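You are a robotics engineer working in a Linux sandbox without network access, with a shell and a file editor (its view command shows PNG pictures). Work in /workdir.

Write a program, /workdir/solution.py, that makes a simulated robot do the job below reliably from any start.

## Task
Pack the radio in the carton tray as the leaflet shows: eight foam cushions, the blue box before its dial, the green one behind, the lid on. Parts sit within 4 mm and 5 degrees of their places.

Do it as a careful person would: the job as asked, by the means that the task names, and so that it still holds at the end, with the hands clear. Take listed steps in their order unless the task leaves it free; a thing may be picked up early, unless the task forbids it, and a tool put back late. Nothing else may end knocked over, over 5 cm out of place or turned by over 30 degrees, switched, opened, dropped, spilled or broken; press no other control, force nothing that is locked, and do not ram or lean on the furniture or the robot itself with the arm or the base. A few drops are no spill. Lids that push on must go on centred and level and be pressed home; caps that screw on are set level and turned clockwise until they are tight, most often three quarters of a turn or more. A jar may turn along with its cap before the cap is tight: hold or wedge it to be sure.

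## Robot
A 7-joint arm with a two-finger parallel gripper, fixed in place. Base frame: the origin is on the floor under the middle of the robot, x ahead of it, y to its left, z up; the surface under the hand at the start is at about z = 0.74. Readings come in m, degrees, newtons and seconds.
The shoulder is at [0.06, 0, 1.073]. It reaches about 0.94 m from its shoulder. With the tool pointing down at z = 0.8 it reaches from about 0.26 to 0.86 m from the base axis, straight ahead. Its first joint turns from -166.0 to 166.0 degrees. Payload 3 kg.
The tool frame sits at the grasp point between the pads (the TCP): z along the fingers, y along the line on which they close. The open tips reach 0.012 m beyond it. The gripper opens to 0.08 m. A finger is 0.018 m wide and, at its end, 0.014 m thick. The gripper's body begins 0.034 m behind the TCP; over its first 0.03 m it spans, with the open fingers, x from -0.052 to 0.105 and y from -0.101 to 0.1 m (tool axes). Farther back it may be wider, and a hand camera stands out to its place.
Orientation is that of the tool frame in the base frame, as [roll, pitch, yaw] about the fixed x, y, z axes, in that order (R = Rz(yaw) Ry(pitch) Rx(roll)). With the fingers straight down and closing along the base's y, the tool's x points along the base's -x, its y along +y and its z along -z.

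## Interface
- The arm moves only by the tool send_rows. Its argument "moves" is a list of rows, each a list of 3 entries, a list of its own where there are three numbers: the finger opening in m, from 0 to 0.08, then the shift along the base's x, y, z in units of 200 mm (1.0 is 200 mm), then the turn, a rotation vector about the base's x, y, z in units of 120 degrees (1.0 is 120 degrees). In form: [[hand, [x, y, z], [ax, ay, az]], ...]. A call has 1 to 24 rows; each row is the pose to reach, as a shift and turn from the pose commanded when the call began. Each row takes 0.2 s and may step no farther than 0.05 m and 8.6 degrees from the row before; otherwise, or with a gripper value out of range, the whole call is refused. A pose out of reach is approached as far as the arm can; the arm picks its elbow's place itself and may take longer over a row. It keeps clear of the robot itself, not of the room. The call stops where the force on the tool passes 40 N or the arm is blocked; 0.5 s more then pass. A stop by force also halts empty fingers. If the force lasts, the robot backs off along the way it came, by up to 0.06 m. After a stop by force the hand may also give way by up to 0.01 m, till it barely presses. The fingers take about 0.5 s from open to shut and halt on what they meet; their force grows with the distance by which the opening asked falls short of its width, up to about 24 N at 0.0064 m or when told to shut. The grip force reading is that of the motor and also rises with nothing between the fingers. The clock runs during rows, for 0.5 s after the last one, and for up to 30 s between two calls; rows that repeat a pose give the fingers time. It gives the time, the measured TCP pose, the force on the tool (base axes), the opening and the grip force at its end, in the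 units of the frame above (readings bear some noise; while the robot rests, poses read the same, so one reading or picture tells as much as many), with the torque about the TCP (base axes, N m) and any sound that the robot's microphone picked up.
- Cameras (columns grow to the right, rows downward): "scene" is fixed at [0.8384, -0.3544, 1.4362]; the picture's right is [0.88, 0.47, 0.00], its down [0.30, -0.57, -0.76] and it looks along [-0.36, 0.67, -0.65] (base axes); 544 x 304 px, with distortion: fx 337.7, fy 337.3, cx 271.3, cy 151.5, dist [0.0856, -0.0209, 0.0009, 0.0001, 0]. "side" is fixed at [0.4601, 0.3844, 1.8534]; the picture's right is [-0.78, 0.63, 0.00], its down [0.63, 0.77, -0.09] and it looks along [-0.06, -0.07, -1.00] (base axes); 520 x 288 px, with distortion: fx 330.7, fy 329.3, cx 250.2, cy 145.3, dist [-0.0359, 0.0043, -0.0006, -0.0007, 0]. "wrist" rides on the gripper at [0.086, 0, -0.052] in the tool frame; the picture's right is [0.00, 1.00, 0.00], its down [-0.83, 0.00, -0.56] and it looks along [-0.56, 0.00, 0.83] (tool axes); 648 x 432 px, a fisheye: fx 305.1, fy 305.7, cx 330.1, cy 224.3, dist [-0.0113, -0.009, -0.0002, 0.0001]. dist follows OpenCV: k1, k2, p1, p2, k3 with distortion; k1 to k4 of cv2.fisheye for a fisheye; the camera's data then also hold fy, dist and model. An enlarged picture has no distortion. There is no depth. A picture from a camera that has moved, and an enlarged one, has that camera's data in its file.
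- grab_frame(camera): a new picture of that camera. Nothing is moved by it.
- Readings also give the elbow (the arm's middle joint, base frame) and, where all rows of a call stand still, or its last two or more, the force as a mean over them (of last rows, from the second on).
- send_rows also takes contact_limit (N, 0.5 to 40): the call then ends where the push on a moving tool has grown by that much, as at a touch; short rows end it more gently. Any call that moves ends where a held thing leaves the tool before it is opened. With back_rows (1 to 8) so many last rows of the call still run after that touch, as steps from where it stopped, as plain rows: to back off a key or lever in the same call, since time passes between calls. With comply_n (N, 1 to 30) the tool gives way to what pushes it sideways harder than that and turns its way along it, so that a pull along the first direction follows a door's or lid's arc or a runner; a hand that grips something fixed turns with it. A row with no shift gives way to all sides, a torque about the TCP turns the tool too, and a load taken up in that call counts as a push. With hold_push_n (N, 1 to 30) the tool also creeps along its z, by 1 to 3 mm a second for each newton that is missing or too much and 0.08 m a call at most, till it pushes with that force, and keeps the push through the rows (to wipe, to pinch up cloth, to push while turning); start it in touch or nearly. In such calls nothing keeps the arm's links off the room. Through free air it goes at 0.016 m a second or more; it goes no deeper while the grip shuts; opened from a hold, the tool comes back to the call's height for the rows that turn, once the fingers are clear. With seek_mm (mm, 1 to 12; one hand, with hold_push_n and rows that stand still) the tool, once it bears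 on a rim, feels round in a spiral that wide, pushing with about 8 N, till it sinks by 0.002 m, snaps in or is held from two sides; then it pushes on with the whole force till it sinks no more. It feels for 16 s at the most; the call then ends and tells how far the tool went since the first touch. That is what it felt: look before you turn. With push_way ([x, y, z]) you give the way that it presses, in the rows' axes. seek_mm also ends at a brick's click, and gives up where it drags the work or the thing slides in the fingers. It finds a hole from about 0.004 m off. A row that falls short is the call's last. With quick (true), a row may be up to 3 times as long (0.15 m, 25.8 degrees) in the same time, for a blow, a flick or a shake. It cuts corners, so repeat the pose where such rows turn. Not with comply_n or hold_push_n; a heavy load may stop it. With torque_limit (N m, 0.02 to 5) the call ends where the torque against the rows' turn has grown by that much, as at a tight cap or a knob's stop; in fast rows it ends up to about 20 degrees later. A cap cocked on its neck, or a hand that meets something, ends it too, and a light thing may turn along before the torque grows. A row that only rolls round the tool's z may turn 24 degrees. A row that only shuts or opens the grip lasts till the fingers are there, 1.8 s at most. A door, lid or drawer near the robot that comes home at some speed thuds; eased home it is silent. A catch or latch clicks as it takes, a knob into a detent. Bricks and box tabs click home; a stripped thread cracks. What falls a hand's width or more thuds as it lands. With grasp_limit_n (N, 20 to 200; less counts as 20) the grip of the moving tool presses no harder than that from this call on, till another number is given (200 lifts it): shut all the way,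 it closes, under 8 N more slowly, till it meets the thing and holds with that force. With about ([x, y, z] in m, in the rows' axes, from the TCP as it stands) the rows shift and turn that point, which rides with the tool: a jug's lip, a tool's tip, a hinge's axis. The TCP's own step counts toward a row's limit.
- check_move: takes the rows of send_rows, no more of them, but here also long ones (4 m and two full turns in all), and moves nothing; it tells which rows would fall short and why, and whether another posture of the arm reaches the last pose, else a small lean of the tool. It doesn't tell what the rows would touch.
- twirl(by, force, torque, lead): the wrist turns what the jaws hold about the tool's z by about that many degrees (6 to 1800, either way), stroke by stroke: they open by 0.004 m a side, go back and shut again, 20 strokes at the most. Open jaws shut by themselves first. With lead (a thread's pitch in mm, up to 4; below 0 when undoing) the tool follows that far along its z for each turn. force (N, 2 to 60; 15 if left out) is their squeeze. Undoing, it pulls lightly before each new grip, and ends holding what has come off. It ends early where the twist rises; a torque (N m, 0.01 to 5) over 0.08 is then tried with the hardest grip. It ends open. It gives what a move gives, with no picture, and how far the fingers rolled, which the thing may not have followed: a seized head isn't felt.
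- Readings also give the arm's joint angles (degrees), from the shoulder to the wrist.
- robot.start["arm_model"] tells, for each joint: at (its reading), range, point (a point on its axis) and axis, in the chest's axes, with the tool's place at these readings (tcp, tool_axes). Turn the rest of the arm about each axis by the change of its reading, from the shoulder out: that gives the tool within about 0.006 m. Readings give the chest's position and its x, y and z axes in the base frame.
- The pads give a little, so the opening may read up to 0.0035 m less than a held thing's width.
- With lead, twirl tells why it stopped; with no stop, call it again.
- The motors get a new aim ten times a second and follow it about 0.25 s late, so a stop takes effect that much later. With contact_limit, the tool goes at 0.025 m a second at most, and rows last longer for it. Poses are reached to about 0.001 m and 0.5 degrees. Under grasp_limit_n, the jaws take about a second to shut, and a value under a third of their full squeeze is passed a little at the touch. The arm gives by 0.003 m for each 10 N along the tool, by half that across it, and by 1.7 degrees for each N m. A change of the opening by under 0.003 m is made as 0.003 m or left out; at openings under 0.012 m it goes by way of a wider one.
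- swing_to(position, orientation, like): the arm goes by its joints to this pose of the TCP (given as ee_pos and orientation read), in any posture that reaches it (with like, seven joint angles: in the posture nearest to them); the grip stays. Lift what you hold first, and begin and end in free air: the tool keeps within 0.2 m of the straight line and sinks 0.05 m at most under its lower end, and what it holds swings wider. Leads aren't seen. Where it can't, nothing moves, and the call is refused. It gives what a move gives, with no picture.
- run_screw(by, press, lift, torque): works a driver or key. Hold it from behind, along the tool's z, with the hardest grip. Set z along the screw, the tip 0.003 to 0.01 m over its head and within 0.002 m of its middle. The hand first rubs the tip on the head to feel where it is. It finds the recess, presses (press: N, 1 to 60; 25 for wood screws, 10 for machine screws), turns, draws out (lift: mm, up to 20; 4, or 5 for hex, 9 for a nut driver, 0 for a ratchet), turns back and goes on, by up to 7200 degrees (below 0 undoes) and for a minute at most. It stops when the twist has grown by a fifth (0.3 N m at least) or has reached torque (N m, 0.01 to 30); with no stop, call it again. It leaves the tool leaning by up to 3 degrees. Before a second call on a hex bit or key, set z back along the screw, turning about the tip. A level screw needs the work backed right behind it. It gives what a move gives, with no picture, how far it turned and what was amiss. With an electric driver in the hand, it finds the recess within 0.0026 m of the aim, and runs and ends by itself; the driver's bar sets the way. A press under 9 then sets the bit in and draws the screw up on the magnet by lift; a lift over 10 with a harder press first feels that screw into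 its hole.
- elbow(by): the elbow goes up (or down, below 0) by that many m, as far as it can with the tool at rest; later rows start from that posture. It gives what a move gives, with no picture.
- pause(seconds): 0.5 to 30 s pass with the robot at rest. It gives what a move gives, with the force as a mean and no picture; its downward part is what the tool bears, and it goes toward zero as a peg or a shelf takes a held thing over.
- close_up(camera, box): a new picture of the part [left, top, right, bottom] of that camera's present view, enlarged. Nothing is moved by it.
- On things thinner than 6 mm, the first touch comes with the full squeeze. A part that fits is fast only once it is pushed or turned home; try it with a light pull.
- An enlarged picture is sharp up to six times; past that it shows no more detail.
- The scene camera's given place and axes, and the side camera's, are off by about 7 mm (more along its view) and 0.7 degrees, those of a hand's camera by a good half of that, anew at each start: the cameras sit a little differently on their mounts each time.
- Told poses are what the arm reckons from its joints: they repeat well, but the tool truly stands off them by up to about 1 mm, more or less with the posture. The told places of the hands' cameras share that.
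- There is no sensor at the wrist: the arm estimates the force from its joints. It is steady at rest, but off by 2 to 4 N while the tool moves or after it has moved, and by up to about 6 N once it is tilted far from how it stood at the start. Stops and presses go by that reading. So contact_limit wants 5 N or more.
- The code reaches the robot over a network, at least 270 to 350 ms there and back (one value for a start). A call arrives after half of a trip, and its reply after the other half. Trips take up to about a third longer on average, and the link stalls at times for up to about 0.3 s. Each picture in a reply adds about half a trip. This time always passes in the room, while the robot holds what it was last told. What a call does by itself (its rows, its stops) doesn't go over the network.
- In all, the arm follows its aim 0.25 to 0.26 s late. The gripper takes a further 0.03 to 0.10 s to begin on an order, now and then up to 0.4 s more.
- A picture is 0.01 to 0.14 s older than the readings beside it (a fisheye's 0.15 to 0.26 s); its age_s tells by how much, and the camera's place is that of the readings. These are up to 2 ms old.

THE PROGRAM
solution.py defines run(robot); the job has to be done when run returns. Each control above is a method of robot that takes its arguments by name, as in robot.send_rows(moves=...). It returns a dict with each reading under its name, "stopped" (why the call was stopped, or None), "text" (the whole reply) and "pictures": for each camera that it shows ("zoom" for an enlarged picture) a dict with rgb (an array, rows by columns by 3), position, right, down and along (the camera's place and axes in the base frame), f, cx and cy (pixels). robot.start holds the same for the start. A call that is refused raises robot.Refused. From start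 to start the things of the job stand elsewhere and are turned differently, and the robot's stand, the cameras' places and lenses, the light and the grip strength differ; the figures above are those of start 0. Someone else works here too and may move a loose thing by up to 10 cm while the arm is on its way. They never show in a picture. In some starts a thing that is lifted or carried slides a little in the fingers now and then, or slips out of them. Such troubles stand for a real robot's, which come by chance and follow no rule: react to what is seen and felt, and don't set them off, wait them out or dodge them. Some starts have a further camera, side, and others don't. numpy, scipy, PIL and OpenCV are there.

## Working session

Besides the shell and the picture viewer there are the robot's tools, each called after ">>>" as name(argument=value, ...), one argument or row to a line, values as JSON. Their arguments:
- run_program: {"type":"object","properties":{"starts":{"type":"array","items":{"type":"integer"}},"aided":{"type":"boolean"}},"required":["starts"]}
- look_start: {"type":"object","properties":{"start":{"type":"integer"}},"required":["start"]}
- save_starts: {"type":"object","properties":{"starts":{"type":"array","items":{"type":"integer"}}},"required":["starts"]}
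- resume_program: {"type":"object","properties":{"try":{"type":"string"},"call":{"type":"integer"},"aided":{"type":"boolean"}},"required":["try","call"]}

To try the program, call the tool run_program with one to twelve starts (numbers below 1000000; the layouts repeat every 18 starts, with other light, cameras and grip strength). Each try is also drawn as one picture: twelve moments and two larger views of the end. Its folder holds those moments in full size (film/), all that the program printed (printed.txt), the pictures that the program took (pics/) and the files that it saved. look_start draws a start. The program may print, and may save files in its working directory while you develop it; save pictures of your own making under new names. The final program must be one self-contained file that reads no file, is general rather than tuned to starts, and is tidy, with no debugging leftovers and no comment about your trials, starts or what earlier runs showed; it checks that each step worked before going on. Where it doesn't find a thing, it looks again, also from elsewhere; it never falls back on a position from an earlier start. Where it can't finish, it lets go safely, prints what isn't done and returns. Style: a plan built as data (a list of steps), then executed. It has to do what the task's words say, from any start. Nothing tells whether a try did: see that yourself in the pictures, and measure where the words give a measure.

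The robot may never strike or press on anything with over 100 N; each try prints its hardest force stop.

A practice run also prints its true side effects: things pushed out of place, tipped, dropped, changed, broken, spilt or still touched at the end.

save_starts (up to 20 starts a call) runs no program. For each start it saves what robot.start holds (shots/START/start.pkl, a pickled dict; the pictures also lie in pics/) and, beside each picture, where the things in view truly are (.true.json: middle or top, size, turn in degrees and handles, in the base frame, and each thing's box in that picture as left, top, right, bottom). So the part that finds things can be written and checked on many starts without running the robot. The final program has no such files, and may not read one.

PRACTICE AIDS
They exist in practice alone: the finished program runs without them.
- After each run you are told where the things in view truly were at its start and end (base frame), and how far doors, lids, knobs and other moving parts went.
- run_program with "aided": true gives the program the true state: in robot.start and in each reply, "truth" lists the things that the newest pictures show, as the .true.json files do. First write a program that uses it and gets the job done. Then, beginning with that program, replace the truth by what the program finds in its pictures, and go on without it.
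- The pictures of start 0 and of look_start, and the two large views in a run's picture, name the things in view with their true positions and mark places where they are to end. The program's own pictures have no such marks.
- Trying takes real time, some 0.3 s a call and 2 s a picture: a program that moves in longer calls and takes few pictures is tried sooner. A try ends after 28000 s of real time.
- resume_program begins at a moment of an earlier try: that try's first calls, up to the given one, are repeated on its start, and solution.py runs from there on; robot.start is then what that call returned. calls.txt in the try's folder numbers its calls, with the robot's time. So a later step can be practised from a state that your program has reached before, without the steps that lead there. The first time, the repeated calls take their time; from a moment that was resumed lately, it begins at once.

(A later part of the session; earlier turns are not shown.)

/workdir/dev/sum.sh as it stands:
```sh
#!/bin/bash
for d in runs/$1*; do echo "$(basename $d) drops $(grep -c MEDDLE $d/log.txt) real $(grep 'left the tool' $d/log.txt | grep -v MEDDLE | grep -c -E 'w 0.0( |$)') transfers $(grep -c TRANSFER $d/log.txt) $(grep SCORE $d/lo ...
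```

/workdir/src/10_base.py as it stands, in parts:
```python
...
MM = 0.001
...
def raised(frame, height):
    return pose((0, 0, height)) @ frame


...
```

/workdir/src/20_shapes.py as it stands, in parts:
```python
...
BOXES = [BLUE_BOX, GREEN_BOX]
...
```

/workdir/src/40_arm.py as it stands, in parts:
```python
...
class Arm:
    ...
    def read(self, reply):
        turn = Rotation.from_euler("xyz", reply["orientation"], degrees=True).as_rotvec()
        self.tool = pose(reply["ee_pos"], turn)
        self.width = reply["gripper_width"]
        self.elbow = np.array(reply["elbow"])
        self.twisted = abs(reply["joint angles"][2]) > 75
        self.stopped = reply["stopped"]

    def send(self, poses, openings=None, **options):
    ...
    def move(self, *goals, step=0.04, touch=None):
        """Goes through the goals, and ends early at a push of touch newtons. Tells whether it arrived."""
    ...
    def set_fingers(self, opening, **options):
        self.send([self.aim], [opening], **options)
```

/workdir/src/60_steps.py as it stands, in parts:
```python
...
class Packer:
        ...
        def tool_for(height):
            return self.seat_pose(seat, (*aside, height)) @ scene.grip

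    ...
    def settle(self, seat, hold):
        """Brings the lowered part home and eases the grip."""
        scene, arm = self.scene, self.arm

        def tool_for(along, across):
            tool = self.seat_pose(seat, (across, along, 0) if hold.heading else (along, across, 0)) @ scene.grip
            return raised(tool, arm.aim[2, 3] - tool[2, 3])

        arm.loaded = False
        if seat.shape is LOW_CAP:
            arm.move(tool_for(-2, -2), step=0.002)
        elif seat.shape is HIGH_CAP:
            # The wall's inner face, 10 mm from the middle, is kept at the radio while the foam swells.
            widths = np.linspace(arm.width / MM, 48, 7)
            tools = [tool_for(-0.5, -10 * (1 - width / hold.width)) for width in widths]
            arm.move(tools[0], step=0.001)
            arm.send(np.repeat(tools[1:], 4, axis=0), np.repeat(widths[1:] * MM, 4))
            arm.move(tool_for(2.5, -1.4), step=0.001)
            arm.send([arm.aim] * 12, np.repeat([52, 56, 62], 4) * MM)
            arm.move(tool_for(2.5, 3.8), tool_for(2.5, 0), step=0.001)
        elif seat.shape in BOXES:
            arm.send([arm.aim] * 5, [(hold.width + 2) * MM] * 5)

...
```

```bash
cd /workdir && ls runs | cut -c1-3 | uniq -c | tail -22 | tr '\n' ' '; echo; for f in runs/0[78]*_start*/log.txt; do grep -H -B2 "passed its limit" $f | cut -c1-220 | sed 's/the force on the tool passed its limit at//; s/(the readings are from after the stop)//; s#runs/##; s#/log.txt##'; done | tail -90
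```

```text
      1 059       1 060       1 061       1 062       1 063      12 064       1 065      12 066       1 067       1 068       1 069       1 070       1 071       1 072      12 073      12 080       1 081       1 082       1 083       8 084       1 085       6 086 
080_start2011-[63 165s] CHOOSE low (71, -46, 3.7, 90) ((-19, 10, 38), 'head -66 pitch 0')
080_start2011-[65 169s]   v26 pick lowx1 0.77/152 moved [ 0.1 -0.1 -0. ][-0.1 -0.   0.1] vs [ 0.8 -0.6  0.2] yaw 0.2 tilt 0.3/0
080_start2011:[68 175s] STOP row 1:  40 N  [244.9 454.  800. ] F [0.1, -0.9, -0.7] w 0.008
080_start2048-[311 709s]   err [0.2 0.1 0.1] [ 0.1 -0.   0.1] F [ 1.  -3.   1.1]
080_start2048-[311 709s] lower True [ 0.2 -0.1  0.1][ 0.  -0.1  0.1] [ 1.  -3.   1.1]
080_start2048:[313 713s] STOP row 6:  40 N  [525.5 354.4 870.1] F [1.5, -1.4, 0.0] w 0.0435
086_start1208-[411 951s]   v114 see_group trayx12 0.78/630 moved [0.2 0.5 0.6][0.4 0.1 0.2] vs [ 0.6 -0.5  0.4] yaw -0.1 tilt 0.4/0
086_start1208-[411 951s]   v114 _exp highx1 0.88/116 moved [-0.2 -0.5  0.2][-0.  -0.1 -0.1] vs [ 1.9  1.4 -0.1] yaw 40.8 tilt 0.1/90
086_start1208:[413 955s] STOP row 1:  40 N  [619.2 466.7 873.7] F [-0.3, 1.6, 5.0] w 0.0526
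086_start2030-[435 922s]   err [-0.1  0.3 -0.2] [-0.   0.1 -0.2] F [ 1.  -1.9  1.7]
086_start2030-[435 922s] lower True [ 0.   0.3 -0.2][ 0.   0.1 -0.2] [ 1.  -1.9  1.7]
086_start2030:[438 928s] STOP row 10:  40 N  [526.1 352.5 868.6] F [-0.9, -2.9, 2.8] w 0.0383
086_start2033-[279 646s]   err [-0.  -0.   0.4] [ 0.2  0.  -0.1] F [0.7 0.  0.9]
086_start2033-[279 646s] lower True [-0.1  0.1  0.4][ 0.2  0.  -0.1] [0.7 0.  0.9]
086_start2033:[281 650s] STOP row 1:  40 N  [449.3 447.7 870.2] F [0.1, -0.3, 0.1] w 0.0292
```

```bash
cd /workdir && cat /tmp/edit.py && python - <<'EOF'
import sys; sys.path.insert(0,'/tmp')
from edit import *
s=open('src/60_steps.py').read()
a=s.index("            # The wall's inner face, 10 mm from the middle")
b=s.index("        elif seat.shape in BOXES:\n            arm.send([arm.aim] * 5")
s=s[:a]+'''            # The squeezed foam is set down with its wall, 10 mm from its middle when free, at the radio. It swells
            # away from the radio between the fingers, which then push it home.
            arm.move(raised(tool_for(0.3, -10 * (1 - arm.width / MM / hold.width)), -1.5 * MM), step=0.001)
            arm.set_fingers((hold.width + 2) * MM)
            arm.move(tool_for(0.3, 1.8), tool_for(0.3, 0), step=0.001)
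'''+s[b:]
open('src/60_steps.py','w').write(s)
EOF
diff src_v9/60_steps.py src/60_steps.py; cat src/10_base.py; ./build.sh dev
```

```text
def sub(path, pairs):
    s=open(path).read()
    for a,b in pairs:
        assert s.count(a)==1,(path,s.count(a),a[:70])
        s=s.replace(a,b)
    open(path,'w').write(s)
def between(path, start, end, new):
    s=open(path).read(); assert s.count(start)==1,(start,s.count(start)); i=s.index(start); j=s.index(end,i+1)
    open(path,'w').write(s[:i]+new+s[j:])
278,285c278,282
<             # The wall's inner face, 10 mm from the middle, is kept at the radio while the foam swells.
<             widths = np.linspace(arm.width / MM, 48, 7)
<             tools = [tool_for(-0.5, -10 * (1 - width / hold.width)) for width in widths]
<             arm.move(tools[0], step=0.001)
<             arm.send(np.repeat(tools[1:], 4, axis=0), np.repeat(widths[1:] * MM, 4))
<             arm.move(tool_for(2.5, -1.4), step=0.001)
<             arm.send([arm.aim] * 12, np.repeat([52, 56, 62], 4) * MM)
<             arm.move(tool_for(2.5, 3.8), tool_for(2.5, 0), step=0.001)
---
>             # The squeezed foam is set down with its wall, 10 mm from its middle when free, at the radio. It swells
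>             # away from the radio between the fingers, which then push it home.
>             arm.move(raised(tool_for(0.3, -10 * (1 - arm.width / MM / hold.width)), -1.5 * MM), step=0.001)
>             arm.set_fingers((hold.width + 2) * MM)
>             arm.move(tool_for(0.3, 1.8), tool_for(0.3, 0), step=0.001)
"""Packs the radio in its carton tray: cushions, radio, boxes, cushions, lid.

Every part is found in the wrist camera's pictures by fitting the edges of a block model to it.
Poses are 4 x 4 matrices; lengths are in metres and angles in radians.
"""
import functools
import itertools
from collections import Counter, namedtuple
from dataclasses import dataclass

import cv2
import numpy as np
from numpy.linalg import inv, norm
from scipy.optimize import least_squares
from scipy.spatial.transform import Rotation

MM = 0.001
DEG = np.pi / 180
TABLE_Z = 0.74


class Trouble(Exception):
    """The job can't be finished."""


class Dropped(Exception):
    """The held part has left the fingers."""


# ---------------------------------------------------------------- geometry

def pose(shift=(0, 0, 0), turn=(0, 0, 0)):
    matrix = np.eye(4)
    matrix[:3, :3] = Rotation.from_rotvec(turn).as_matrix()
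    matrix[:3, 3] = shift
    return matrix


def upright(x, y, z, yaw=0.0):
    return pose((x, y, z), (0, 0, yaw))


def raised(frame, height):
    return pose((0, 0, height)) @ frame


def levelled(frame, height):
    return upright(*frame[:2, 3], height, yaw_of(frame))


def motion(frame, change):
    """What a change along the frame's axes (shift, turn and a stretch along y) does in the base frame."""
    return frame @ pose(change[:3], change[3:6]) @ np.diag([1, 1 + change[6], 1, 1]) @ inv(frame)


def apply(frame, points):
    return np.asarray(points) @ frame[:3, :3].T + frame[:3, 3]


def turn_of(frame):
    return Rotation.from_matrix(frame[:3, :3]).as_rotvec()


def yaw_of(frame):
    return np.arctan2(frame[1, 0] - frame[0, 1], frame[0, 0] + frame[1, 1])


def lean_of(frame):
    return np.arccos(min(abs(frame[2, 2]), 1.0))


def wrap(angle, period=2 * np.pi):
    return (angle + period / 2) % period - period / 2


def unit(vectors):
    return vectors / (norm(vectors, axis=-1, keepdims=True) + 1e-12)


def corners_of(blocks):
    return np.array([corner for low, high in blocks for corner in itertools.product(*zip(low, high))])


def block(x0, x1, y0, y1, z0, z1):
    """The lower and upper corner of a block whose bounds are given in millimetres."""
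    return np.sort([[x0, y0, z0], [x1, y1, z1]], axis=0) * MM


def slab(length, width, z0, z1):
    return block(-length / 2, length / 2, -width / 2, width / 2, z0, z1)


def inside(points, blocks):
    points = points[..., None, :]
    return ((points > blocks[:, 0]) & (points < blocks[:, 1])).all(axis=-1).any(axis=-1)


def blocked(points, eye, blocks):
    """Tells for each point whether one of the blocks lies between it and the eye."""
    rays = (eye - points + 1e-9)[:, None]
    first = (blocks[:, 0] - points[:, None]) / rays
    second = (blocks[:, 1] - points[:, None]) / rays
    enter = np.minimum(first, second).max(axis=2)
    leave = np.maximum(first, second).min(axis=2)
    return ((leave > np.maximum(enter, 0)) & (enter < 1)).any(axis=1)


1683 solution.py
```

>>> run_program(
  starts=[1313,1208,2048,2030,2033,2002,2040,2041,2042,2043,2044,2045],
  aided=true,
)

```text
start 1313: the program ran to its end; ended at 810 s after 353 calls; force stops 1, the hardest at 40 N; side effects: none; picture: runs/087_start1313/film.png
truly, at the start (base frame, m): shallow carton tray middle [0.521, 0.489, 0.757], turned -9.0 degrees; foam cushion cap middle [0.106, 0.692, 0.777], turned -53.0 degrees; foam cushion cap middle [0.161, 0.618, 0.777], turned 37.0 degrees; foam cushion cap middle [0.216, 0.545, 0.777], turned 127.0 degrees; foam cushion cap middle [0.296, 0.605, 0.777], turned -143.0 degrees; foam cushion cap middle [0.241, 0.678, 0.777], turned 169.0 degrees; foam cushion cap middle [0.186, 0.752, 0.777], turned -97.0 degrees; foam cushion cap middle [0.321, 0.738, 0.777], turned -5.0 degrees; foam cushion cap middle [0.376, 0.665, 0.777], turned 81.0 degrees; red table radio middle [0.588, 0.209, 0.802], turned -53.0 degrees; blue lead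 box middle [0.659, 0.114, 0.811], turned 37.0 degrees; green aerial box middle [0.685, 0.079, 0.811], turned 37.0 degrees; carton lid with a handle middle [0.755, 0.285, 0.773], turned -53.0 degrees; board for the radio middle [0.701, 0.233, 0.755], turned -53.0 degrees
truly, at the end (base frame, m): shallow carton tray middle [0.521, 0.491, 0.757], turned -8.0 degrees; foam cushion cap middle [0.584, 0.436, 0.772], turned 82.0 degrees; foam cushion cap middle [0.444, 0.455, 0.772], turned -8.0 degrees; foam cushion cap middle [0.457, 0.546, 0.772], turned -98.0 degrees; foam cushion cap middle [0.597, 0.526, 0.772], turned 172.0 degrees; foam cushion cap middle [0.598, 0.526, 0.842], turned -150.0 degrees; foam cushion cap middle [0.458, 0.545, 0.842], turned -50.0 degrees; foam cushion cap middle [0.584, 0.436, 0.842], turned 123.0 degrees; foam cushion cap middle [0.445, 0.456, 0.842], turned 43.0 degrees; red table radio middle [0.521, 0.491, 0.815], turned -8.0 degrees; blue lead box middle [0.512, 0.427, 0.804], turned -8.0 degrees; green aerial box middle [0.53, 0.554, 0.804], turned -8.0 degrees; carton lid with a handle middle [0.52, 0.49, 0.872], turned 172.0 degrees; board for the radio middle [0.701, 0.233, 0.755], turned -53.0 degrees; leaflet for the packed radio middle [0.716, 0.665, 0.873], turned -44.0 degrees

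start 1208: the program ran to its end; ended at 840 s after 369 calls; force stops 0; side effects: none; picture: runs/087_start1208/film.png
truly, at the start (base frame, m): shallow carton tray middle [0.655, 0.389, 0.757], turned -29.0 degrees; foam cushion cap middle [0.236, 0.566, 0.777], turned -48.0 degrees; foam cushion cap middle [0.298, 0.498, 0.777], turned 42.0 degrees; foam cushion cap middle [0.36, 0.43, 0.777], turned 132.0 degrees; foam cushion cap middle [0.434, 0.497, 0.777], turned -138.0 degrees; foam cushion cap middle [0.372, 0.565, 0.777], turned 174.0 degrees; foam cushion cap middle [0.31, 0.633, 0.777], turned -92.0 degrees; foam cushion cap middle [0.445, 0.633, 0.777], turned 0.0 degrees; foam cushion cap middle [0.507, 0.565, 0.777], turned 87.0 degrees; red table radio middle [0.693, 0.085, 0.802], turned -11.0 degrees; blue lead box middle [0.794, -0.016, 0.811], turned 43.0 degrees; green aerial box middle [0.824, -0.049, 0.811], turned 43.0 degrees; carton lid with a handle middle [0.873, 0.164, 0.773], turned -47.0 degrees
truly, at the end (base frame, m): shallow carton tray middle [0.657, 0.388, 0.757], turned -27.0 degrees; foam cushion cap middle [0.699, 0.315, 0.772], turned 63.0 degrees; foam cushion cap middle [0.573, 0.379, 0.772], turned -27.0 degrees; foam cushion cap middle [0.614, 0.461, 0.772], turned -117.0 degrees; foam cushion cap middle [0.74, 0.396, 0.772], turned 153.0 degrees; foam cushion cap middle [0.74, 0.396, 0.842], turned 178.0 degrees; foam cushion cap middle [0.615, 0.46, 0.842], turned -59.0 degrees; foam cushion cap middle [0.7, 0.315, 0.842], turned 99.0 degrees; foam cushion cap middle [0.574, 0.379, 0.842], turned 31.0 degrees; red table radio middle [0.657, 0.387, 0.815], turned -27.0 degrees; blue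 lead box middle [0.627, 0.33, 0.804], turned -27.0 degrees; green aerial box middle [0.685, 0.445, 0.804], turned -27.0 degrees; carton lid with a handle middle [0.655, 0.386, 0.872], turned -27.0 degrees; board for the radio middle [0.824, 0.106, 0.755], turned -47.0 degrees; leaflet for the packed radio middle [0.814, 0.564, 0.873], turned -44.0 degrees

start 2048: the program ran to its end; ended at 759 s after 345 calls; force stops 0; side effects: none; picture: runs/087_start2048/film.png
truly, at the start (base frame, m): shallow carton tray middle [0.512, 0.435, 0.757], turned 136.0 degrees; foam cushion cap middle [0.089, 0.585, 0.777], turned -38.0 degrees; foam cushion cap middle [0.161, 0.528, 0.777], turned 52.0 degrees; foam cushion cap middle [0.234, 0.472, 0.777], turned 142.0 degrees; foam cushion cap middle [0.296, 0.55, 0.777], turned -128.0 degrees; foam cushion cap middle [0.223, 0.607, 0.777], turned -176.0 degrees; foam cushion cap middle [0.15, 0.664, 0.777], turned -82.0 degrees; foam cushion cap middle [0.284, 0.686, 0.777], turned 10.0 degrees; foam cushion cap middle [0.357, 0.629, 0.777], turned 96.0 degrees; red table radio middle [0.571, 0.156, 0.802], turned -50.0 degrees; blue lead box middle [0.647, 0.065, 0.811], turned 40.0 degrees; green aerial box middle [0.676, 0.032, 0.811], turned 40.0 degrees; carton lid with a handle middle [0.734, 0.243, 0.773], turned -50.0 degrees; board for foam cushions middle [0.235, 0.623, 0.744], turned -38.0 degrees; leaflet for the packed radio middle [0.691, 0.611, 0.873], turned -48.0 degrees
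truly, at the end (base frame, m): shallow carton tray middle [0.513, 0.434, 0.757], turned 138.0 degrees; foam cushion cap middle [0.535, 0.352, 0.772], turned 48.0 degrees; foam cushion cap middle [0.43, 0.448, 0.772], turned -42.0 degrees; foam cushion cap middle [0.492, 0.516, 0.772], turned -132.0 degrees; foam cushion cap middle [0.596, 0.42, 0.772], turned 138.0 degrees; foam cushion cap middle [0.431, 0.447, 0.842], turned 8.0 degrees; foam cushion cap middle [0.536, 0.352, 0.842], turned 99.0 degrees; foam cushion cap middle [0.493, 0.514, 0.842], turned -90.0 degrees; foam cushion cap middle [0.597, 0.42, 0.842], turned 180.0 degrees; red table radio middle [0.514, 0.433, 0.815], turned 138.0 degrees; blue lead box middle [0.556, 0.482, 0.804], turned 137.0 degrees; green aerial box middle [0.469, 0.387, 0.804], turned 137.0 degrees; carton lid with a handle middle [0.513, 0.433, 0.872], turned 138.0 degrees; board for foam cushions middle [0.235, 0.623, 0.744], turned -38.0 degrees; leaflet for the packed radio middle [0.691, 0.611, 0.873], turned -48.0 degrees; board for the radio middle [0.683, 0.187, 0.755], turned -50.0 degrees

start 2030: the program ran to its end; ended at 887 s after 396 calls; force stops 0; side effects: none; picture: runs/087_start2030/film.png
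truly, at the start (base frame, m): shallow carton tray middle [0.512, 0.435, 0.757], turned 136.0 degrees; foam cushion cap middle [0.089, 0.585, 0.777], turned -38.0 degrees; foam cushion cap middle [0.161, 0.528, 0.777], turned 52.0 degrees; foam cushion cap middle [0.234, 0.472, 0.777], turned 142.0 degrees; foam cushion cap middle [0.296, 0.55, 0.777], turned -128.0 degrees; foam cushion cap middle [0.223, 0.607, 0.777], turned -176.0 degrees; foam cushion cap middle [0.15, 0.664, 0.777], turned -82.0 degrees; foam cushion cap middle [0.284, 0.686, 0.777], turned 10.0 degrees; foam cushion cap middle [0.357, 0.629, 0.777], turned 96.0 degrees; red table radio middle [0.571, 0.156, 0.802], turned -50.0 degrees; blue lead box middle [0.647, 0.065, 0.811], turned 40.0 degrees; green aerial box middle [0.676, 0.032, 0.811], turned 40.0 degrees; carton lid with a handle middle [0.734, 0.243, 0.773], turned -50.0 degrees
truly, at the end (base frame, m): shallow carton tray middle [0.514, 0.433, 0.757], turned 137.0 degrees; foam cushion cap middle [0.535, 0.351, 0.772], turned 47.0 degrees; foam cushion cap middle [0.431, 0.448, 0.772], turned -43.0 degrees; foam cushion cap middle [0.493, 0.514, 0.772], turned -133.0 degrees; foam cushion cap middle [0.597, 0.418, 0.772], turned 137.0 degrees; foam cushion cap middle [0.432, 0.447, 0.842], turned 6.0 degrees; foam cushion cap middle [0.536, 0.351, 0.842], turned 100.0 degrees; foam cushion cap middle [0.494, 0.514, 0.842], turned -97.0 degrees; foam cushion cap middle [0.597, 0.418, 0.842], turned 179.0 degrees; red table radio middle [0.514, 0.432, 0.815], turned 137.0 degrees; blue lead box middle [0.558, 0.48, 0.804], turned 137.0 degrees; green aerial box middle [0.47, 0.386, 0.804], turned 137.0 degrees; carton lid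 with a handle middle [0.515, 0.432, 0.872], turned 137.0 degrees; board for foam cushions middle [0.235, 0.623, 0.744], turned -38.0 degrees; leaflet for the packed radio middle [0.691, 0.611, 0.873], turned -48.0 degrees; board for the radio middle [0.683, 0.187, 0.755], turned -50.0 degrees

start 2033: the program ran to its end; ended at 773 s after 342 calls; force stops 0; side effects: none; picture: runs/087_start2033/film.png
truly, at the start (base frame, m): shallow carton tray middle [0.521, 0.489, 0.757], turned -9.0 degrees; foam cushion cap middle [0.106, 0.692, 0.777], turned -53.0 degrees; foam cushion cap middle [0.161, 0.618, 0.777], turned 37.0 degrees; foam cushion cap middle [0.216, 0.545, 0.777], turned 127.0 degrees; foam cushion cap middle [0.296, 0.605, 0.777], turned -143.0 degrees; foam cushion cap middle [0.241, 0.678, 0.777], turned 169.0 degrees; foam cushion cap middle [0.186, 0.752, 0.777], turned -97.0 degrees; foam cushion cap middle [0.321, 0.738, 0.777], turned -5.0 degrees; foam cushion cap middle [0.376, 0.665, 0.777], turned 81.0 degrees; red table radio middle [0.588, 0.209, 0.802], turned -53.0 degrees; blue lead box middle [0.659, 0.114, 0.811], turned 37.0 degrees; green aerial box middle [0.685, 0.079, 0.811], turned 37.0 degrees; carton lid with a handle middle [0.755, 0.285, 0.773], turned -53.0 degrees; board for the radio middle [0.701, 0.233, 0.755], turned -53.0 degrees
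truly, at the end (base frame, m): shallow carton tray middle [0.523, 0.489, 0.757], turned -8.0 degrees; foam cushion cap middle [0.587, 0.434, 0.772], turned 82.0 degrees; foam cushion cap middle [0.447, 0.453, 0.772], turned -8.0 degrees; foam cushion cap middle [0.459, 0.544, 0.772], turned -98.0 degrees; foam cushion cap middle [0.6, 0.525, 0.772], turned 172.0 degrees; foam cushion cap middle [0.448, 0.455, 0.842], turned 31.0 degrees; foam cushion cap middle [0.587, 0.436, 0.842], turned 127.0 degrees; foam cushion cap middle [0.459, 0.544, 0.842], turned -52.0 degrees; foam cushion cap middle [0.599, 0.525, 0.842], turned -136.0 degrees; red table radio middle [0.523, 0.49, 0.815], turned 172.0 degrees; blue lead box middle [0.532, 0.553, 0.804], turned -8.0 degrees; green aerial box middle [0.516, 0.425, 0.804], turned -8.0 degrees; carton lid with a handle middle [0.521, 0.489, 0.872], turned 173.0 degrees; board for the radio middle [0.701, 0.233, 0.755], turned -53.0 degrees; leaflet for the packed radio middle [0.716, 0.665, 0.873], turned -44.0 degrees

start 2002: the program ran to its end; ended at 793 s after 340 calls; force stops 1, the hardest at 40 N; side effects: none; picture: runs/087_start2002/film.png
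truly, at the start (base frame, m): shallow carton tray middle [0.579, 0.498, 0.757], turned -44.0 degrees; foam cushion cap middle [0.188, 0.628, 0.777], turned -41.0 degrees; foam cushion cap middle [0.257, 0.568, 0.777], turned 49.0 degrees; foam cushion cap middle [0.326, 0.507, 0.777], turned 139.0 degrees; foam cushion cap middle [0.392, 0.582, 0.777], turned -131.0 degrees; foam cushion cap middle [0.323, 0.643, 0.777], turned -179.0 degrees; foam cushion cap middle [0.254, 0.703, 0.777], turned -85.0 degrees; foam cushion cap middle [0.389, 0.718, 0.777], turned 7.0 degrees; foam cushion cap middle [0.458, 0.657, 0.777], turned 93.0 degrees; red table radio middle [0.681, 0.18, 0.802], turned 132.0 degrees; blue lead box middle [0.76, 0.109, 0.811], turned 47.0 degrees; green aerial box middle [0.792, 0.079, 0.811], turned 47.0 degrees; carton lid with a handle middle [0.859, 0.262, 0.773], turned -26.0 degrees; board for foam cushions middle [0.336, 0.658, 0.744], turned -41.0 degrees
truly, at the end (base frame, m): shallow carton tray middle [0.579, 0.499, 0.757], turned -44.0 degrees; foam cushion cap middle [0.598, 0.417, 0.772], turned 46.0 degrees; foam cushion cap middle [0.497, 0.516, 0.772], turned -44.0 degrees; foam cushion cap middle [0.561, 0.581, 0.772], turned -135.0 degrees; foam cushion cap middle [0.662, 0.482, 0.772], turned 136.0 degrees; foam cushion cap middle [0.598, 0.417, 0.842], turned 90.0 degrees; foam cushion cap middle [0.562, 0.581, 0.842], turned -91.0 degrees; foam cushion cap middle [0.662, 0.482, 0.842], turned -179.0 degrees; foam cushion cap middle [0.498, 0.516, 0.842], turned 1.0 degrees; red table radio middle [0.58, 0.499, 0.815], turned -45.0 degrees; blue lead box middle [0.534, 0.455, 0.804], turned 135.0 degrees; green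 aerial box middle [0.624, 0.546, 0.804], turned 135.0 degrees; carton lid with a handle middle [0.578, 0.499, 0.872], turned 135.0 degrees; board for foam cushions middle [0.336, 0.658, 0.744], turned -41.0 degrees; leaflet for the packed radio middle [0.741, 0.691, 0.873], turned -45.0 degrees

start 2040: the program ran to its end; ended at 893 s after 383 calls; force stops 0; side effects: none; picture: runs/087_start2040/film.png
truly, at the start (base frame, m): shallow carton tray middle [0.46, 0.366, 0.757], turned -88.0 degrees; foam cushion cap middle [0.093, 0.628, 0.777], turned -49.0 degrees; foam cushion cap middle [0.153, 0.559, 0.777], turned 41.0 degrees; foam cushion cap middle [0.213, 0.49, 0.777], turned 131.0 degrees; foam cushion cap middle [0.289, 0.555, 0.777], turned -139.0 degrees; foam cushion cap middle [0.228, 0.625, 0.777], turned 173.0 degrees; foam cushion cap middle [0.168, 0.694, 0.777], turned -93.0 degrees; foam cushion cap middle [0.304, 0.69, 0.777], turned -1.0 degrees; foam cushion cap middle [0.364, 0.621, 0.777], turned 85.0 degrees; red table radio middle [0.59, 0.133, 0.802], turned -61.0 degrees; blue lead box middle [0.677, 0.034, 0.811], turned 39.0 degrees; green aerial box middle [0.704, 0.0, 0.811], turned 39.0 degrees; carton lid with a handle middle [0.766, 0.21, 0.773], turned -51.0 degrees; board for foam cushions middle [0.243, 0.638, 0.744], turned -49.0 degrees
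truly, at the end (base frame, m): shallow carton tray middle [0.459, 0.364, 0.757], turned -87.0 degrees; foam cushion cap middle [0.416, 0.291, 0.772], turned 2.0 degrees; foam cushion cap middle [0.41, 0.433, 0.772], turned -87.0 degrees; foam cushion cap middle [0.502, 0.436, 0.772], turned -177.0 degrees; foam cushion cap middle [0.508, 0.295, 0.772], turned 93.0 degrees; foam cushion cap middle [0.418, 0.292, 0.842], turned 45.0 degrees; foam cushion cap middle [0.502, 0.437, 0.842], turned -131.0 degrees; foam cushion cap middle [0.508, 0.297, 0.842], turned 145.0 degrees; foam cushion cap middle [0.411, 0.433, 0.842], turned -41.0 degrees; red table radio middle [0.46, 0.364, 0.815], turned -87.0 degrees; blue lead box middle [0.395, 0.362, 0.804], turned 92.0 degrees; green aerial box middle [0.524, 0.366, 0.804], turned 92.0 degrees; carton lid with a handle middle [0.458, 0.363, 0.872], turned 93.0 degrees; board for the radio middle [0.714, 0.155, 0.755], turned -51.0 degrees; leaflet for the packed radio middle [0.679, 0.624, 0.873], turned -45.0 degrees

start 2041: the program ran to its end; ended at 891 s after 388 calls; force stops 0; side effects: none; picture: runs/087_start2041/film.png
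truly, at the start (base frame, m): shallow carton tray middle [0.612, 0.395, 0.757], turned 29.0 degrees; foam cushion cap middle [0.258, 0.552, 0.777], turned -37.0 degrees; foam cushion cap middle [0.332, 0.496, 0.777], turned 53.0 degrees; foam cushion cap middle [0.405, 0.441, 0.777], turned 143.0 degrees; foam cushion cap middle [0.465, 0.52, 0.777], turned -127.0 degrees; foam cushion cap middle [0.392, 0.576, 0.777], turned -175.0 degrees; foam cushion cap middle [0.319, 0.631, 0.777], turned -81.0 degrees; foam cushion cap middle [0.452, 0.655, 0.777], turned 11.0 degrees; foam cushion cap middle [0.526, 0.6, 0.777], turned 97.0 degrees; red table radio middle [0.766, 0.1, 0.802], turned -50.0 degrees; blue lead box middle [0.842, 0.01, 0.811], turned 40.0 degrees; green aerial box middle [0.87, -0.024, 0.811], turned 40.0 degrees; carton lid with a handle middle [0.927, 0.187, 0.773], turned -50.0 degrees
truly, at the end (base frame, m): shallow carton tray middle [0.612, 0.396, 0.757], turned 28.0 degrees; foam cushion cap middle [0.527, 0.402, 0.772], turned -62.0 degrees; foam cushion cap middle [0.652, 0.47, 0.772], turned -152.0 degrees; foam cushion cap middle [0.571, 0.321, 0.772], turned 28.0 degrees; foam cushion cap middle [0.696, 0.389, 0.772], turned 118.0 degrees; foam cushion cap middle [0.695, 0.391, 0.842], turned 174.0 degrees; foam cushion cap middle [0.528, 0.403, 0.842], turned -24.0 degrees; foam cushion cap middle [0.652, 0.47, 0.842], turned -101.0 degrees; foam cushion cap middle [0.571, 0.324, 0.842], turned 66.0 degrees; red table radio middle [0.612, 0.397, 0.815], turned 28.0 degrees; blue lead box middle [0.642, 0.339, 0.804], turned 29.0 degrees; green aerial box middle [0.581, 0.453, 0.804], turned 28.0 degrees; carton lid with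 a handle middle [0.611, 0.395, 0.872], turned 29.0 degrees; board for foam cushions middle [0.404, 0.592, 0.744], turned -37.0 degrees; leaflet for the packed radio middle [0.858, 0.57, 0.873], turned -45.0 degrees

start 2042: the program ran to its end; ended at 757 s after 343 calls; force stops 0; side effects: none; picture: runs/087_start2042/film.png
truly, at the start (base frame, m): shallow carton tray middle [0.523, 0.368, 0.757], turned 124.0 degrees; foam cushion cap middle [0.054, 0.572, 0.777], turned -41.0 degrees; foam cushion cap middle [0.123, 0.511, 0.777], turned 49.0 degrees; foam cushion cap middle [0.192, 0.451, 0.777], turned 139.0 degrees; foam cushion cap middle [0.258, 0.526, 0.777], turned -131.0 degrees; foam cushion cap middle [0.189, 0.587, 0.777], turned -179.0 degrees; foam cushion cap middle [0.119, 0.647, 0.777], turned -85.0 degrees; foam cushion cap middle [0.255, 0.662, 0.777], turned 7.0 degrees; foam cushion cap middle [0.324, 0.601, 0.777], turned 93.0 degrees; red table radio middle [0.566, 0.09, 0.802], turned -50.0 degrees; blue lead box middle [0.642, 0.0, 0.811], turned 40.0 degrees; green aerial box middle [0.671, -0.034, 0.811], turned 40.0 degrees; carton lid with a handle middle [0.729, 0.177, 0.773], turned -50.0 degrees; board for the radio middle [0.678, 0.121, 0.755], turned -50.0 degrees
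truly, at the end (base frame, m): shallow carton tray middle [0.522, 0.37, 0.757], turned 125.0 degrees; foam cushion cap middle [0.525, 0.286, 0.772], turned 35.0 degrees; foam cushion cap middle [0.443, 0.402, 0.772], turned -55.0 degrees; foam cushion cap middle [0.518, 0.454, 0.772], turned -145.0 degrees; foam cushion cap middle [0.6, 0.339, 0.772], turned 125.0 degrees; foam cushion cap middle [0.444, 0.402, 0.842], turned -13.0 degrees; foam cushion cap middle [0.525, 0.288, 0.842], turned 78.0 degrees; foam cushion cap middle [0.518, 0.454, 0.842], turned -98.0 degrees; foam cushion cap middle [0.599, 0.34, 0.842], turned 174.0 degrees; red table radio middle [0.521, 0.371, 0.815], turned 125.0 degrees; blue lead box middle [0.574, 0.407, 0.804], turned 125.0 degrees; green aerial box middle [0.468, 0.333, 0.804], turned 125.0 degrees; carton lid with a handle middle [0.521, 0.37, 0.872], turned 125.0 degrees; leaflet for the packed radio middle [0.623, 0.6, 0.873], turned -46.0 degrees; board for foam cushions middle [0.202, 0.602, 0.744], turned -41.0 degrees; board for the radio middle [0.678, 0.121, 0.755], turned -50.0 degrees

start 2043: the program ran to its end; ended at 797 s after 353 calls; force stops 0; side effects: none; picture: runs/087_start2043/film.png
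truly, at the start (base frame, m): shallow carton tray middle [0.617, 0.341, 0.757], turned 50.0 degrees; foam cushion cap middle [0.291, 0.523, 0.777], turned -38.0 degrees; foam cushion cap middle [0.363, 0.466, 0.777], turned 52.0 degrees; foam cushion cap middle [0.436, 0.409, 0.777], turned 142.0 degrees; foam cushion cap middle [0.497, 0.488, 0.777], turned -128.0 degrees; foam cushion cap middle [0.425, 0.544, 0.777], turned -176.0 degrees; foam cushion cap middle [0.353, 0.601, 0.777], turned -82.0 degrees; foam cushion cap middle [0.487, 0.623, 0.777], turned 10.0 degrees; foam cushion cap middle [0.559, 0.566, 0.777], turned 96.0 degrees; red table radio middle [0.745, 0.13, 0.802], turned 107.0 degrees; blue lead box middle [0.832, 0.012, 0.811], turned 38.0 degrees; green aerial box middle [0.86, -0.022, 0.811], turned 38.0 degrees; carton lid with a handle middle [0.924, 0.187, 0.773], turned -52.0 degrees; board for foam cushions middle [0.437, 0.56, 0.744], turned -38.0 degrees
truly, at the end (base frame, m): shallow carton tray middle [0.618, 0.34, 0.757], turned 53.0 degrees; foam cushion cap middle [0.538, 0.312, 0.772], turned -38.0 degrees; foam cushion cap middle [0.625, 0.424, 0.772], turned -127.0 degrees; foam cushion cap middle [0.611, 0.256, 0.772], turned 53.0 degrees; foam cushion cap middle [0.697, 0.368, 0.772], turned 142.0 degrees; foam cushion cap middle [0.697, 0.369, 0.842], turned -170.0 degrees; foam cushion cap middle [0.54, 0.312, 0.842], turned 6.0 degrees; foam cushion cap middle [0.625, 0.424, 0.842], turned -84.0 degrees; foam cushion cap middle [0.612, 0.257, 0.842], turned 100.0 degrees; red table radio middle [0.618, 0.34, 0.815], turned 53.0 degrees; blue lead box middle [0.669, 0.302, 0.804], turned 53.0 degrees; green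 aerial box middle [0.568, 0.38, 0.804], turned 53.0 degrees; carton lid with a handle middle [0.617, 0.34, 0.872], turned 53.0 degrees; board for the radio middle [0.871, 0.132, 0.755], turned -52.0 degrees

start 2044: the program ran to its end; ended at 896 s after 407 calls; force stops 0; side effects: none; picture: runs/087_start2044/film.png
truly, at the start (base frame, m): shallow carton tray middle [0.6, 0.341, 0.757], turned 85.0 degrees; foam cushion cap middle [0.239, 0.523, 0.777], turned -49.0 degrees; foam cushion cap middle [0.3, 0.454, 0.777], turned 41.0 degrees; foam cushion cap middle [0.36, 0.385, 0.777], turned 131.0 degrees; foam cushion cap middle [0.435, 0.45, 0.777], turned -139.0 degrees; foam cushion cap middle [0.375, 0.52, 0.777], turned 173.0 degrees; foam cushion cap middle [0.315, 0.589, 0.777], turned -93.0 degrees; foam cushion cap middle [0.45, 0.585, 0.777], turned -1.0 degrees; foam cushion cap middle [0.511, 0.516, 0.777], turned 85.0 degrees; red table radio middle [0.677, 0.095, 0.802], turned -124.0 degrees; blue lead box middle [0.792, 0.007, 0.811], turned 45.0 degrees; green aerial box middle [0.823, -0.024, 0.811], turned 45.0 degrees; carton lid with a handle middle [0.863, 0.191, 0.773], turned -45.0 degrees
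truly, at the end (base frame, m): shallow carton tray middle [0.598, 0.341, 0.757], turned 86.0 degrees; foam cushion cap middle [0.547, 0.274, 0.772], turned -4.0 degrees; foam cushion cap middle [0.556, 0.414, 0.772], turned -94.0 degrees; foam cushion cap middle [0.648, 0.409, 0.772], turned 176.0 degrees; foam cushion cap middle [0.639, 0.268, 0.772], turned 86.0 degrees; foam cushion cap middle [0.549, 0.274, 0.842], turned 51.0 degrees; foam cushion cap middle [0.649, 0.408, 0.842], turned -148.0 degrees; foam cushion cap middle [0.64, 0.268, 0.842], turned 137.0 degrees; foam cushion cap middle [0.558, 0.414, 0.842], turned -57.0 degrees; red table radio middle [0.599, 0.341, 0.815], turned -94.0 degrees; blue lead box middle [0.533, 0.346, 0.804], turned 86.0 degrees; green aerial box middle [0.662, 0.336, 0.804], turned 86.0 degrees; carton lid with a handle middle [0.598, 0.34, 0.872], turned 86.0 degrees; board for the radio middle [0.817, 0.131, 0.755], turned -45.0 degrees; leaflet for the packed radio middle [0.762, 0.593, 0.873], turned -46.0 degrees

start 2045: the program ran to its end; ended at 824 s after 371 calls; force stops 0; side effects: none; picture: runs/087_start2045/film.png
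truly, at the start (base frame, m): shallow carton tray middle [0.46, 0.465, 0.757], turned 106.0 degrees; foam cushion cap middle [0.087, 0.666, 0.777], turned -35.0 degrees; foam cushion cap middle [0.162, 0.613, 0.777], turned 55.0 degrees; foam cushion cap middle [0.237, 0.56, 0.777], turned 145.0 degrees; foam cushion cap middle [0.295, 0.642, 0.777], turned -125.0 degrees; foam cushion cap middle [0.22, 0.695, 0.777], turned -173.0 degrees; foam cushion cap middle [0.145, 0.747, 0.777], turned -79.0 degrees; foam cushion cap middle [0.277, 0.776, 0.777], turned 13.0 degrees; foam cushion cap middle [0.353, 0.723, 0.777], turned 99.0 degrees; red table radio middle [0.595, 0.21, 0.802], turned -54.0 degrees; blue lead box middle [0.665, 0.115, 0.811], turned 36.0 degrees; green aerial box middle [0.692, 0.079, 0.811], turned 36.0 degrees; carton lid with a handle middle [0.763, 0.286, 0.773], turned -54.0 degrees
truly, at the end (base frame, m): shallow carton tray middle [0.46, 0.461, 0.757], turned 107.0 degrees; foam cushion cap middle [0.436, 0.379, 0.772], turned 17.0 degrees; foam cushion cap middle [0.396, 0.515, 0.772], turned -73.0 degrees; foam cushion cap middle [0.524, 0.406, 0.772], turned 107.0 degrees; foam cushion cap middle [0.484, 0.542, 0.772], turned -163.0 degrees; foam cushion cap middle [0.438, 0.381, 0.842], turned 75.0 degrees; foam cushion cap middle [0.484, 0.542, 0.842], turned -127.0 degrees; foam cushion cap middle [0.524, 0.406, 0.842], turned 161.0 degrees; foam cushion cap middle [0.397, 0.516, 0.842], turned -43.0 degrees; red table radio middle [0.461, 0.461, 0.815], turned -73.0 degrees; blue lead box middle [0.398, 0.442, 0.804], turned 106.0 degrees; green aerial box middle [0.522, 0.478, 0.804], turned 106.0 degrees; carton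 lid with a handle middle [0.462, 0.46, 0.872], turned -73.0 degrees; board for foam cushions middle [0.231, 0.711, 0.744], turned -35.0 degrees; leaflet for the packed radio middle [0.724, 0.653, 0.873], turned -46.0 degrees
```

```bash
cd /workdir && for f in runs/087_start*/log.txt; do echo "$(dirname $f | cut -c10-) tucks $(grep -c PUSHHOME $f) notseated $(grep -c 'SEATED False' $f) lowerF $(grep -c 'lower False' $f) $(grep SCORE $f | cut -d']' -f2-)"; done; echo; for f in runs/080_start*/log.txt; do echo -n "$(grep -c PUSHHOME $f) "; done; echo; for f in runs/087_start*/log.txt; do grep -H -B3 -A5 "passed its limit" $f | cut -c1-220 | sed 's/the force on the tool passed its limit at//; s/(the readings are from after the stop)//; s#runs/##; s#/log.txt##'; done; grep -H "left the tool\|thud" runs/087_start*/log.txt | cut -c1-200
```

```text
start1208 tucks 0 notseated 0 lowerF 0  SCORE low 0.5/0,0.4/0,0.7/0,1.4/0 high 1.4,1.3,0.7,1.2 radio 1.0/0 blue  0.6/0 green 1.8/0 lid 2.8/0
start1313 tucks 1 notseated 0 lowerF 0  SCORE low 1.0/0,0.5/0,0.5/0,1.0/0 high 0.7,1.7,1.0,1.0 radio 0.0/0 blue  0.5/0 green 1.4/0 lid 1.4/0
start2002 tucks 0 notseated 0 lowerF 0  SCORE low 0.5/0,1.3/0,1.2/1,0.8/0 high 0.4,2.2,0.8,2.2 radio 1.0/1 blue  2.8/1 green 0.4/1 lid 1.0/1
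start2030 tucks 1 notseated 0 lowerF 1  SCORE low 0.5/0,0.5/0,1.2/0,0.5/0 high 1.5,1.4,1.2,0.4 radio 1.0/0 blue  0.7/0 green 0.7/0 lid 1.4/0
start2033 tucks 0 notseated 0 lowerF 0  SCORE low 0.5/0,0.8/0,0.5/0,0.5/0 high 2.4,2.4,0.4,0.8 radio 1.0/0 blue  0.5/0 green 2.1/0 lid 2.0/1
start2040 tucks 0 notseated 0 lowerF 0  SCORE low 0.9/1,0.9/0,1.6/0,0.9/0 high 1.8,0.8,1.6,1.7 radio 1.0/0 blue  1.7/1 green 1.4/1 lid 1.4/0
start2041 tucks 0 notseated 0 lowerF 0  SCORE low 1.5/0,1.1/0,1.1/0,0.5/0 high 2.6,0.4,1.1,2.0 radio 1.0/0 blue  0.7/1 green 0.7/0 lid 1.4/1
start2042 tucks 0 notseated 0 lowerF 0  SCORE low 0.6/0,0.7/0,1.1/0,0.9/0 high 0.5,2.5,1.1,2.3 radio 1.4/0 blue  1.3/0 green 0.9/0 lid 1.0/0
start2043 tucks 0 notseated 0 lowerF 0  SCORE low 1.2/1,1.1/0,1.1/0,1.2/1 high 0.5,1.8,1.1,1.4 radio 0.0/0 blue  1.5/0 green 2.1/0 lid 1.0/0
start2044 tucks 0 notseated 2 lowerF 1  SCORE low 0.7/0,1.5/0,1.0/0,1.1/0 high 1.9,0.6,1.5,1.4 radio 1.0/0 blue  0.6/0 green 1.0/0 lid 1.0/0
start2045 tucks 0 notseated 0 lowerF 0  SCORE low 1.1/0,0.9/0,1.0/0,0.9/0 high 1.8,0.8,0.9,1.8 radio 1.0/0 blue  0.3/1 green 2.0/1 lid 2.2/0
start2048 tucks 0 notseated 0 lowerF 1  SCORE low 0.4/0,0.9/0,1.1/0,0.9/0 high 1.6,1.1,2.6,0.8 radio 1.4/0 blue  0.7/1 green 1.4/1 lid 1.0/0

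1 0 0 0 0 0 2 1 0 0 0 0 
087_start1313-[86 216s]   v30+31 inspect lowx1 0.74/346 moved [-0.2 -0.1  0. ][ 0.2 -0.2  0. ] vs [-2.1  0.3 -0.7] yaw 0.5 tilt 0.3/0
087_start1313-[86 216s] CHOOSE low (71, 46, 3.7, 180) ((-19, 10, 38), 'head -0 pitch 0')
087_start1313-[88 221s]   v32 pick lowx1 0.83/128 moved [ 0.2 -0.4  0.4][ 0.1  0.1 -0.1] vs [-1.6  0.2 -0.3] yaw 0.4 tilt 0.3/0
087_start1313:[91 227s] STOP row 1:  40 N  [138.2 614.  799.1] F [-1.3, 0.0, -1.7] w 0.008
087_start1313-[91 227s] fingers 0 -> 8.0 F [-1.3  0.  -1.7]
087_start1313-[96 236s]   v33 see_held lowx1 0.77/101 moved [-0.   0.8 -0.2][-0.9  0.1 -0.2] 
087_start1313-[96 236s]   v33 see_group trayx3 0.75/328 moved [0.  0.1 0.2][-0.2  0.1  0. ] vs [-1.3  0.4  0. ] yaw 0.0 tilt 0.3/0
087_start1313-[97 238s]   err [0.2 0.3 0.4] [ 0.1 -0.1  0.1] F [1.9 0.1 0.3]
087_start1313-[98 241s]   err [-0.2 -0.1  1.7] [ 0.2 -0.2  0.1] F [-2.6 -1.4  4.4]
087_start2002-[85 217s]   v30+31 inspect lowx1 0.73/346 moved [-0.1  0.  -0. ][-0.  -0.1  0. ] vs [-0.4  0.1 -0.2] yaw -0.4 tilt 0.1/0
087_start2002-[85 217s] CHOOSE low (71, 46, 3.7, 180) ((-19, 10, 38), 'head 21 pitch 0')
087_start2002-[88 225s]   v32 pick lowx1 0.84/129 moved [ 0.3  0.4 -0.5][0.1 0.  0. ] vs [-0.5  0.6 -0.7] yaw -0.4 tilt 0.2/0
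087_start2002:[91 231s] STOP row 1:  40 N  [235.9 561.  798. ] F [-0.9, -0.8, 0.9] w 0.0078
087_start2002-[91 231s] fingers 0 -> 7.8 F [-0.9 -0.8  0.9]
087_start2002-[95 239s]   v33 see_held lowx1 0.79/102 moved [ 0.4 -0.3 -1.2][-0.7 -1.   0.9] 
087_start2002-[95 239s]   v33 see_group trayx3 0.76/332 moved [-0.2  0.1  0.4][-0.1  0.1 -0. ] vs [0.6 0.4 0.2] yaw -0.1 tilt 0.1/0
087_start2002-[96 242s]   err [-0.3 -0.   0.5] [ 0.3 -0.2 -0.1] F [ 0.1  0.6 -0.7]
087_start2002-[97 244s] STOP row 2: touch [493.8 542.7 795.2] F [1.3, 1.4, 0.8] w 0.0076
runs/087_start1208/log.txt:[164 380s] STOP row 4: the held thing left the tool [794.3 -16.2 909.1] F [-1.4, 0.0, -0.1] w 0.003
```

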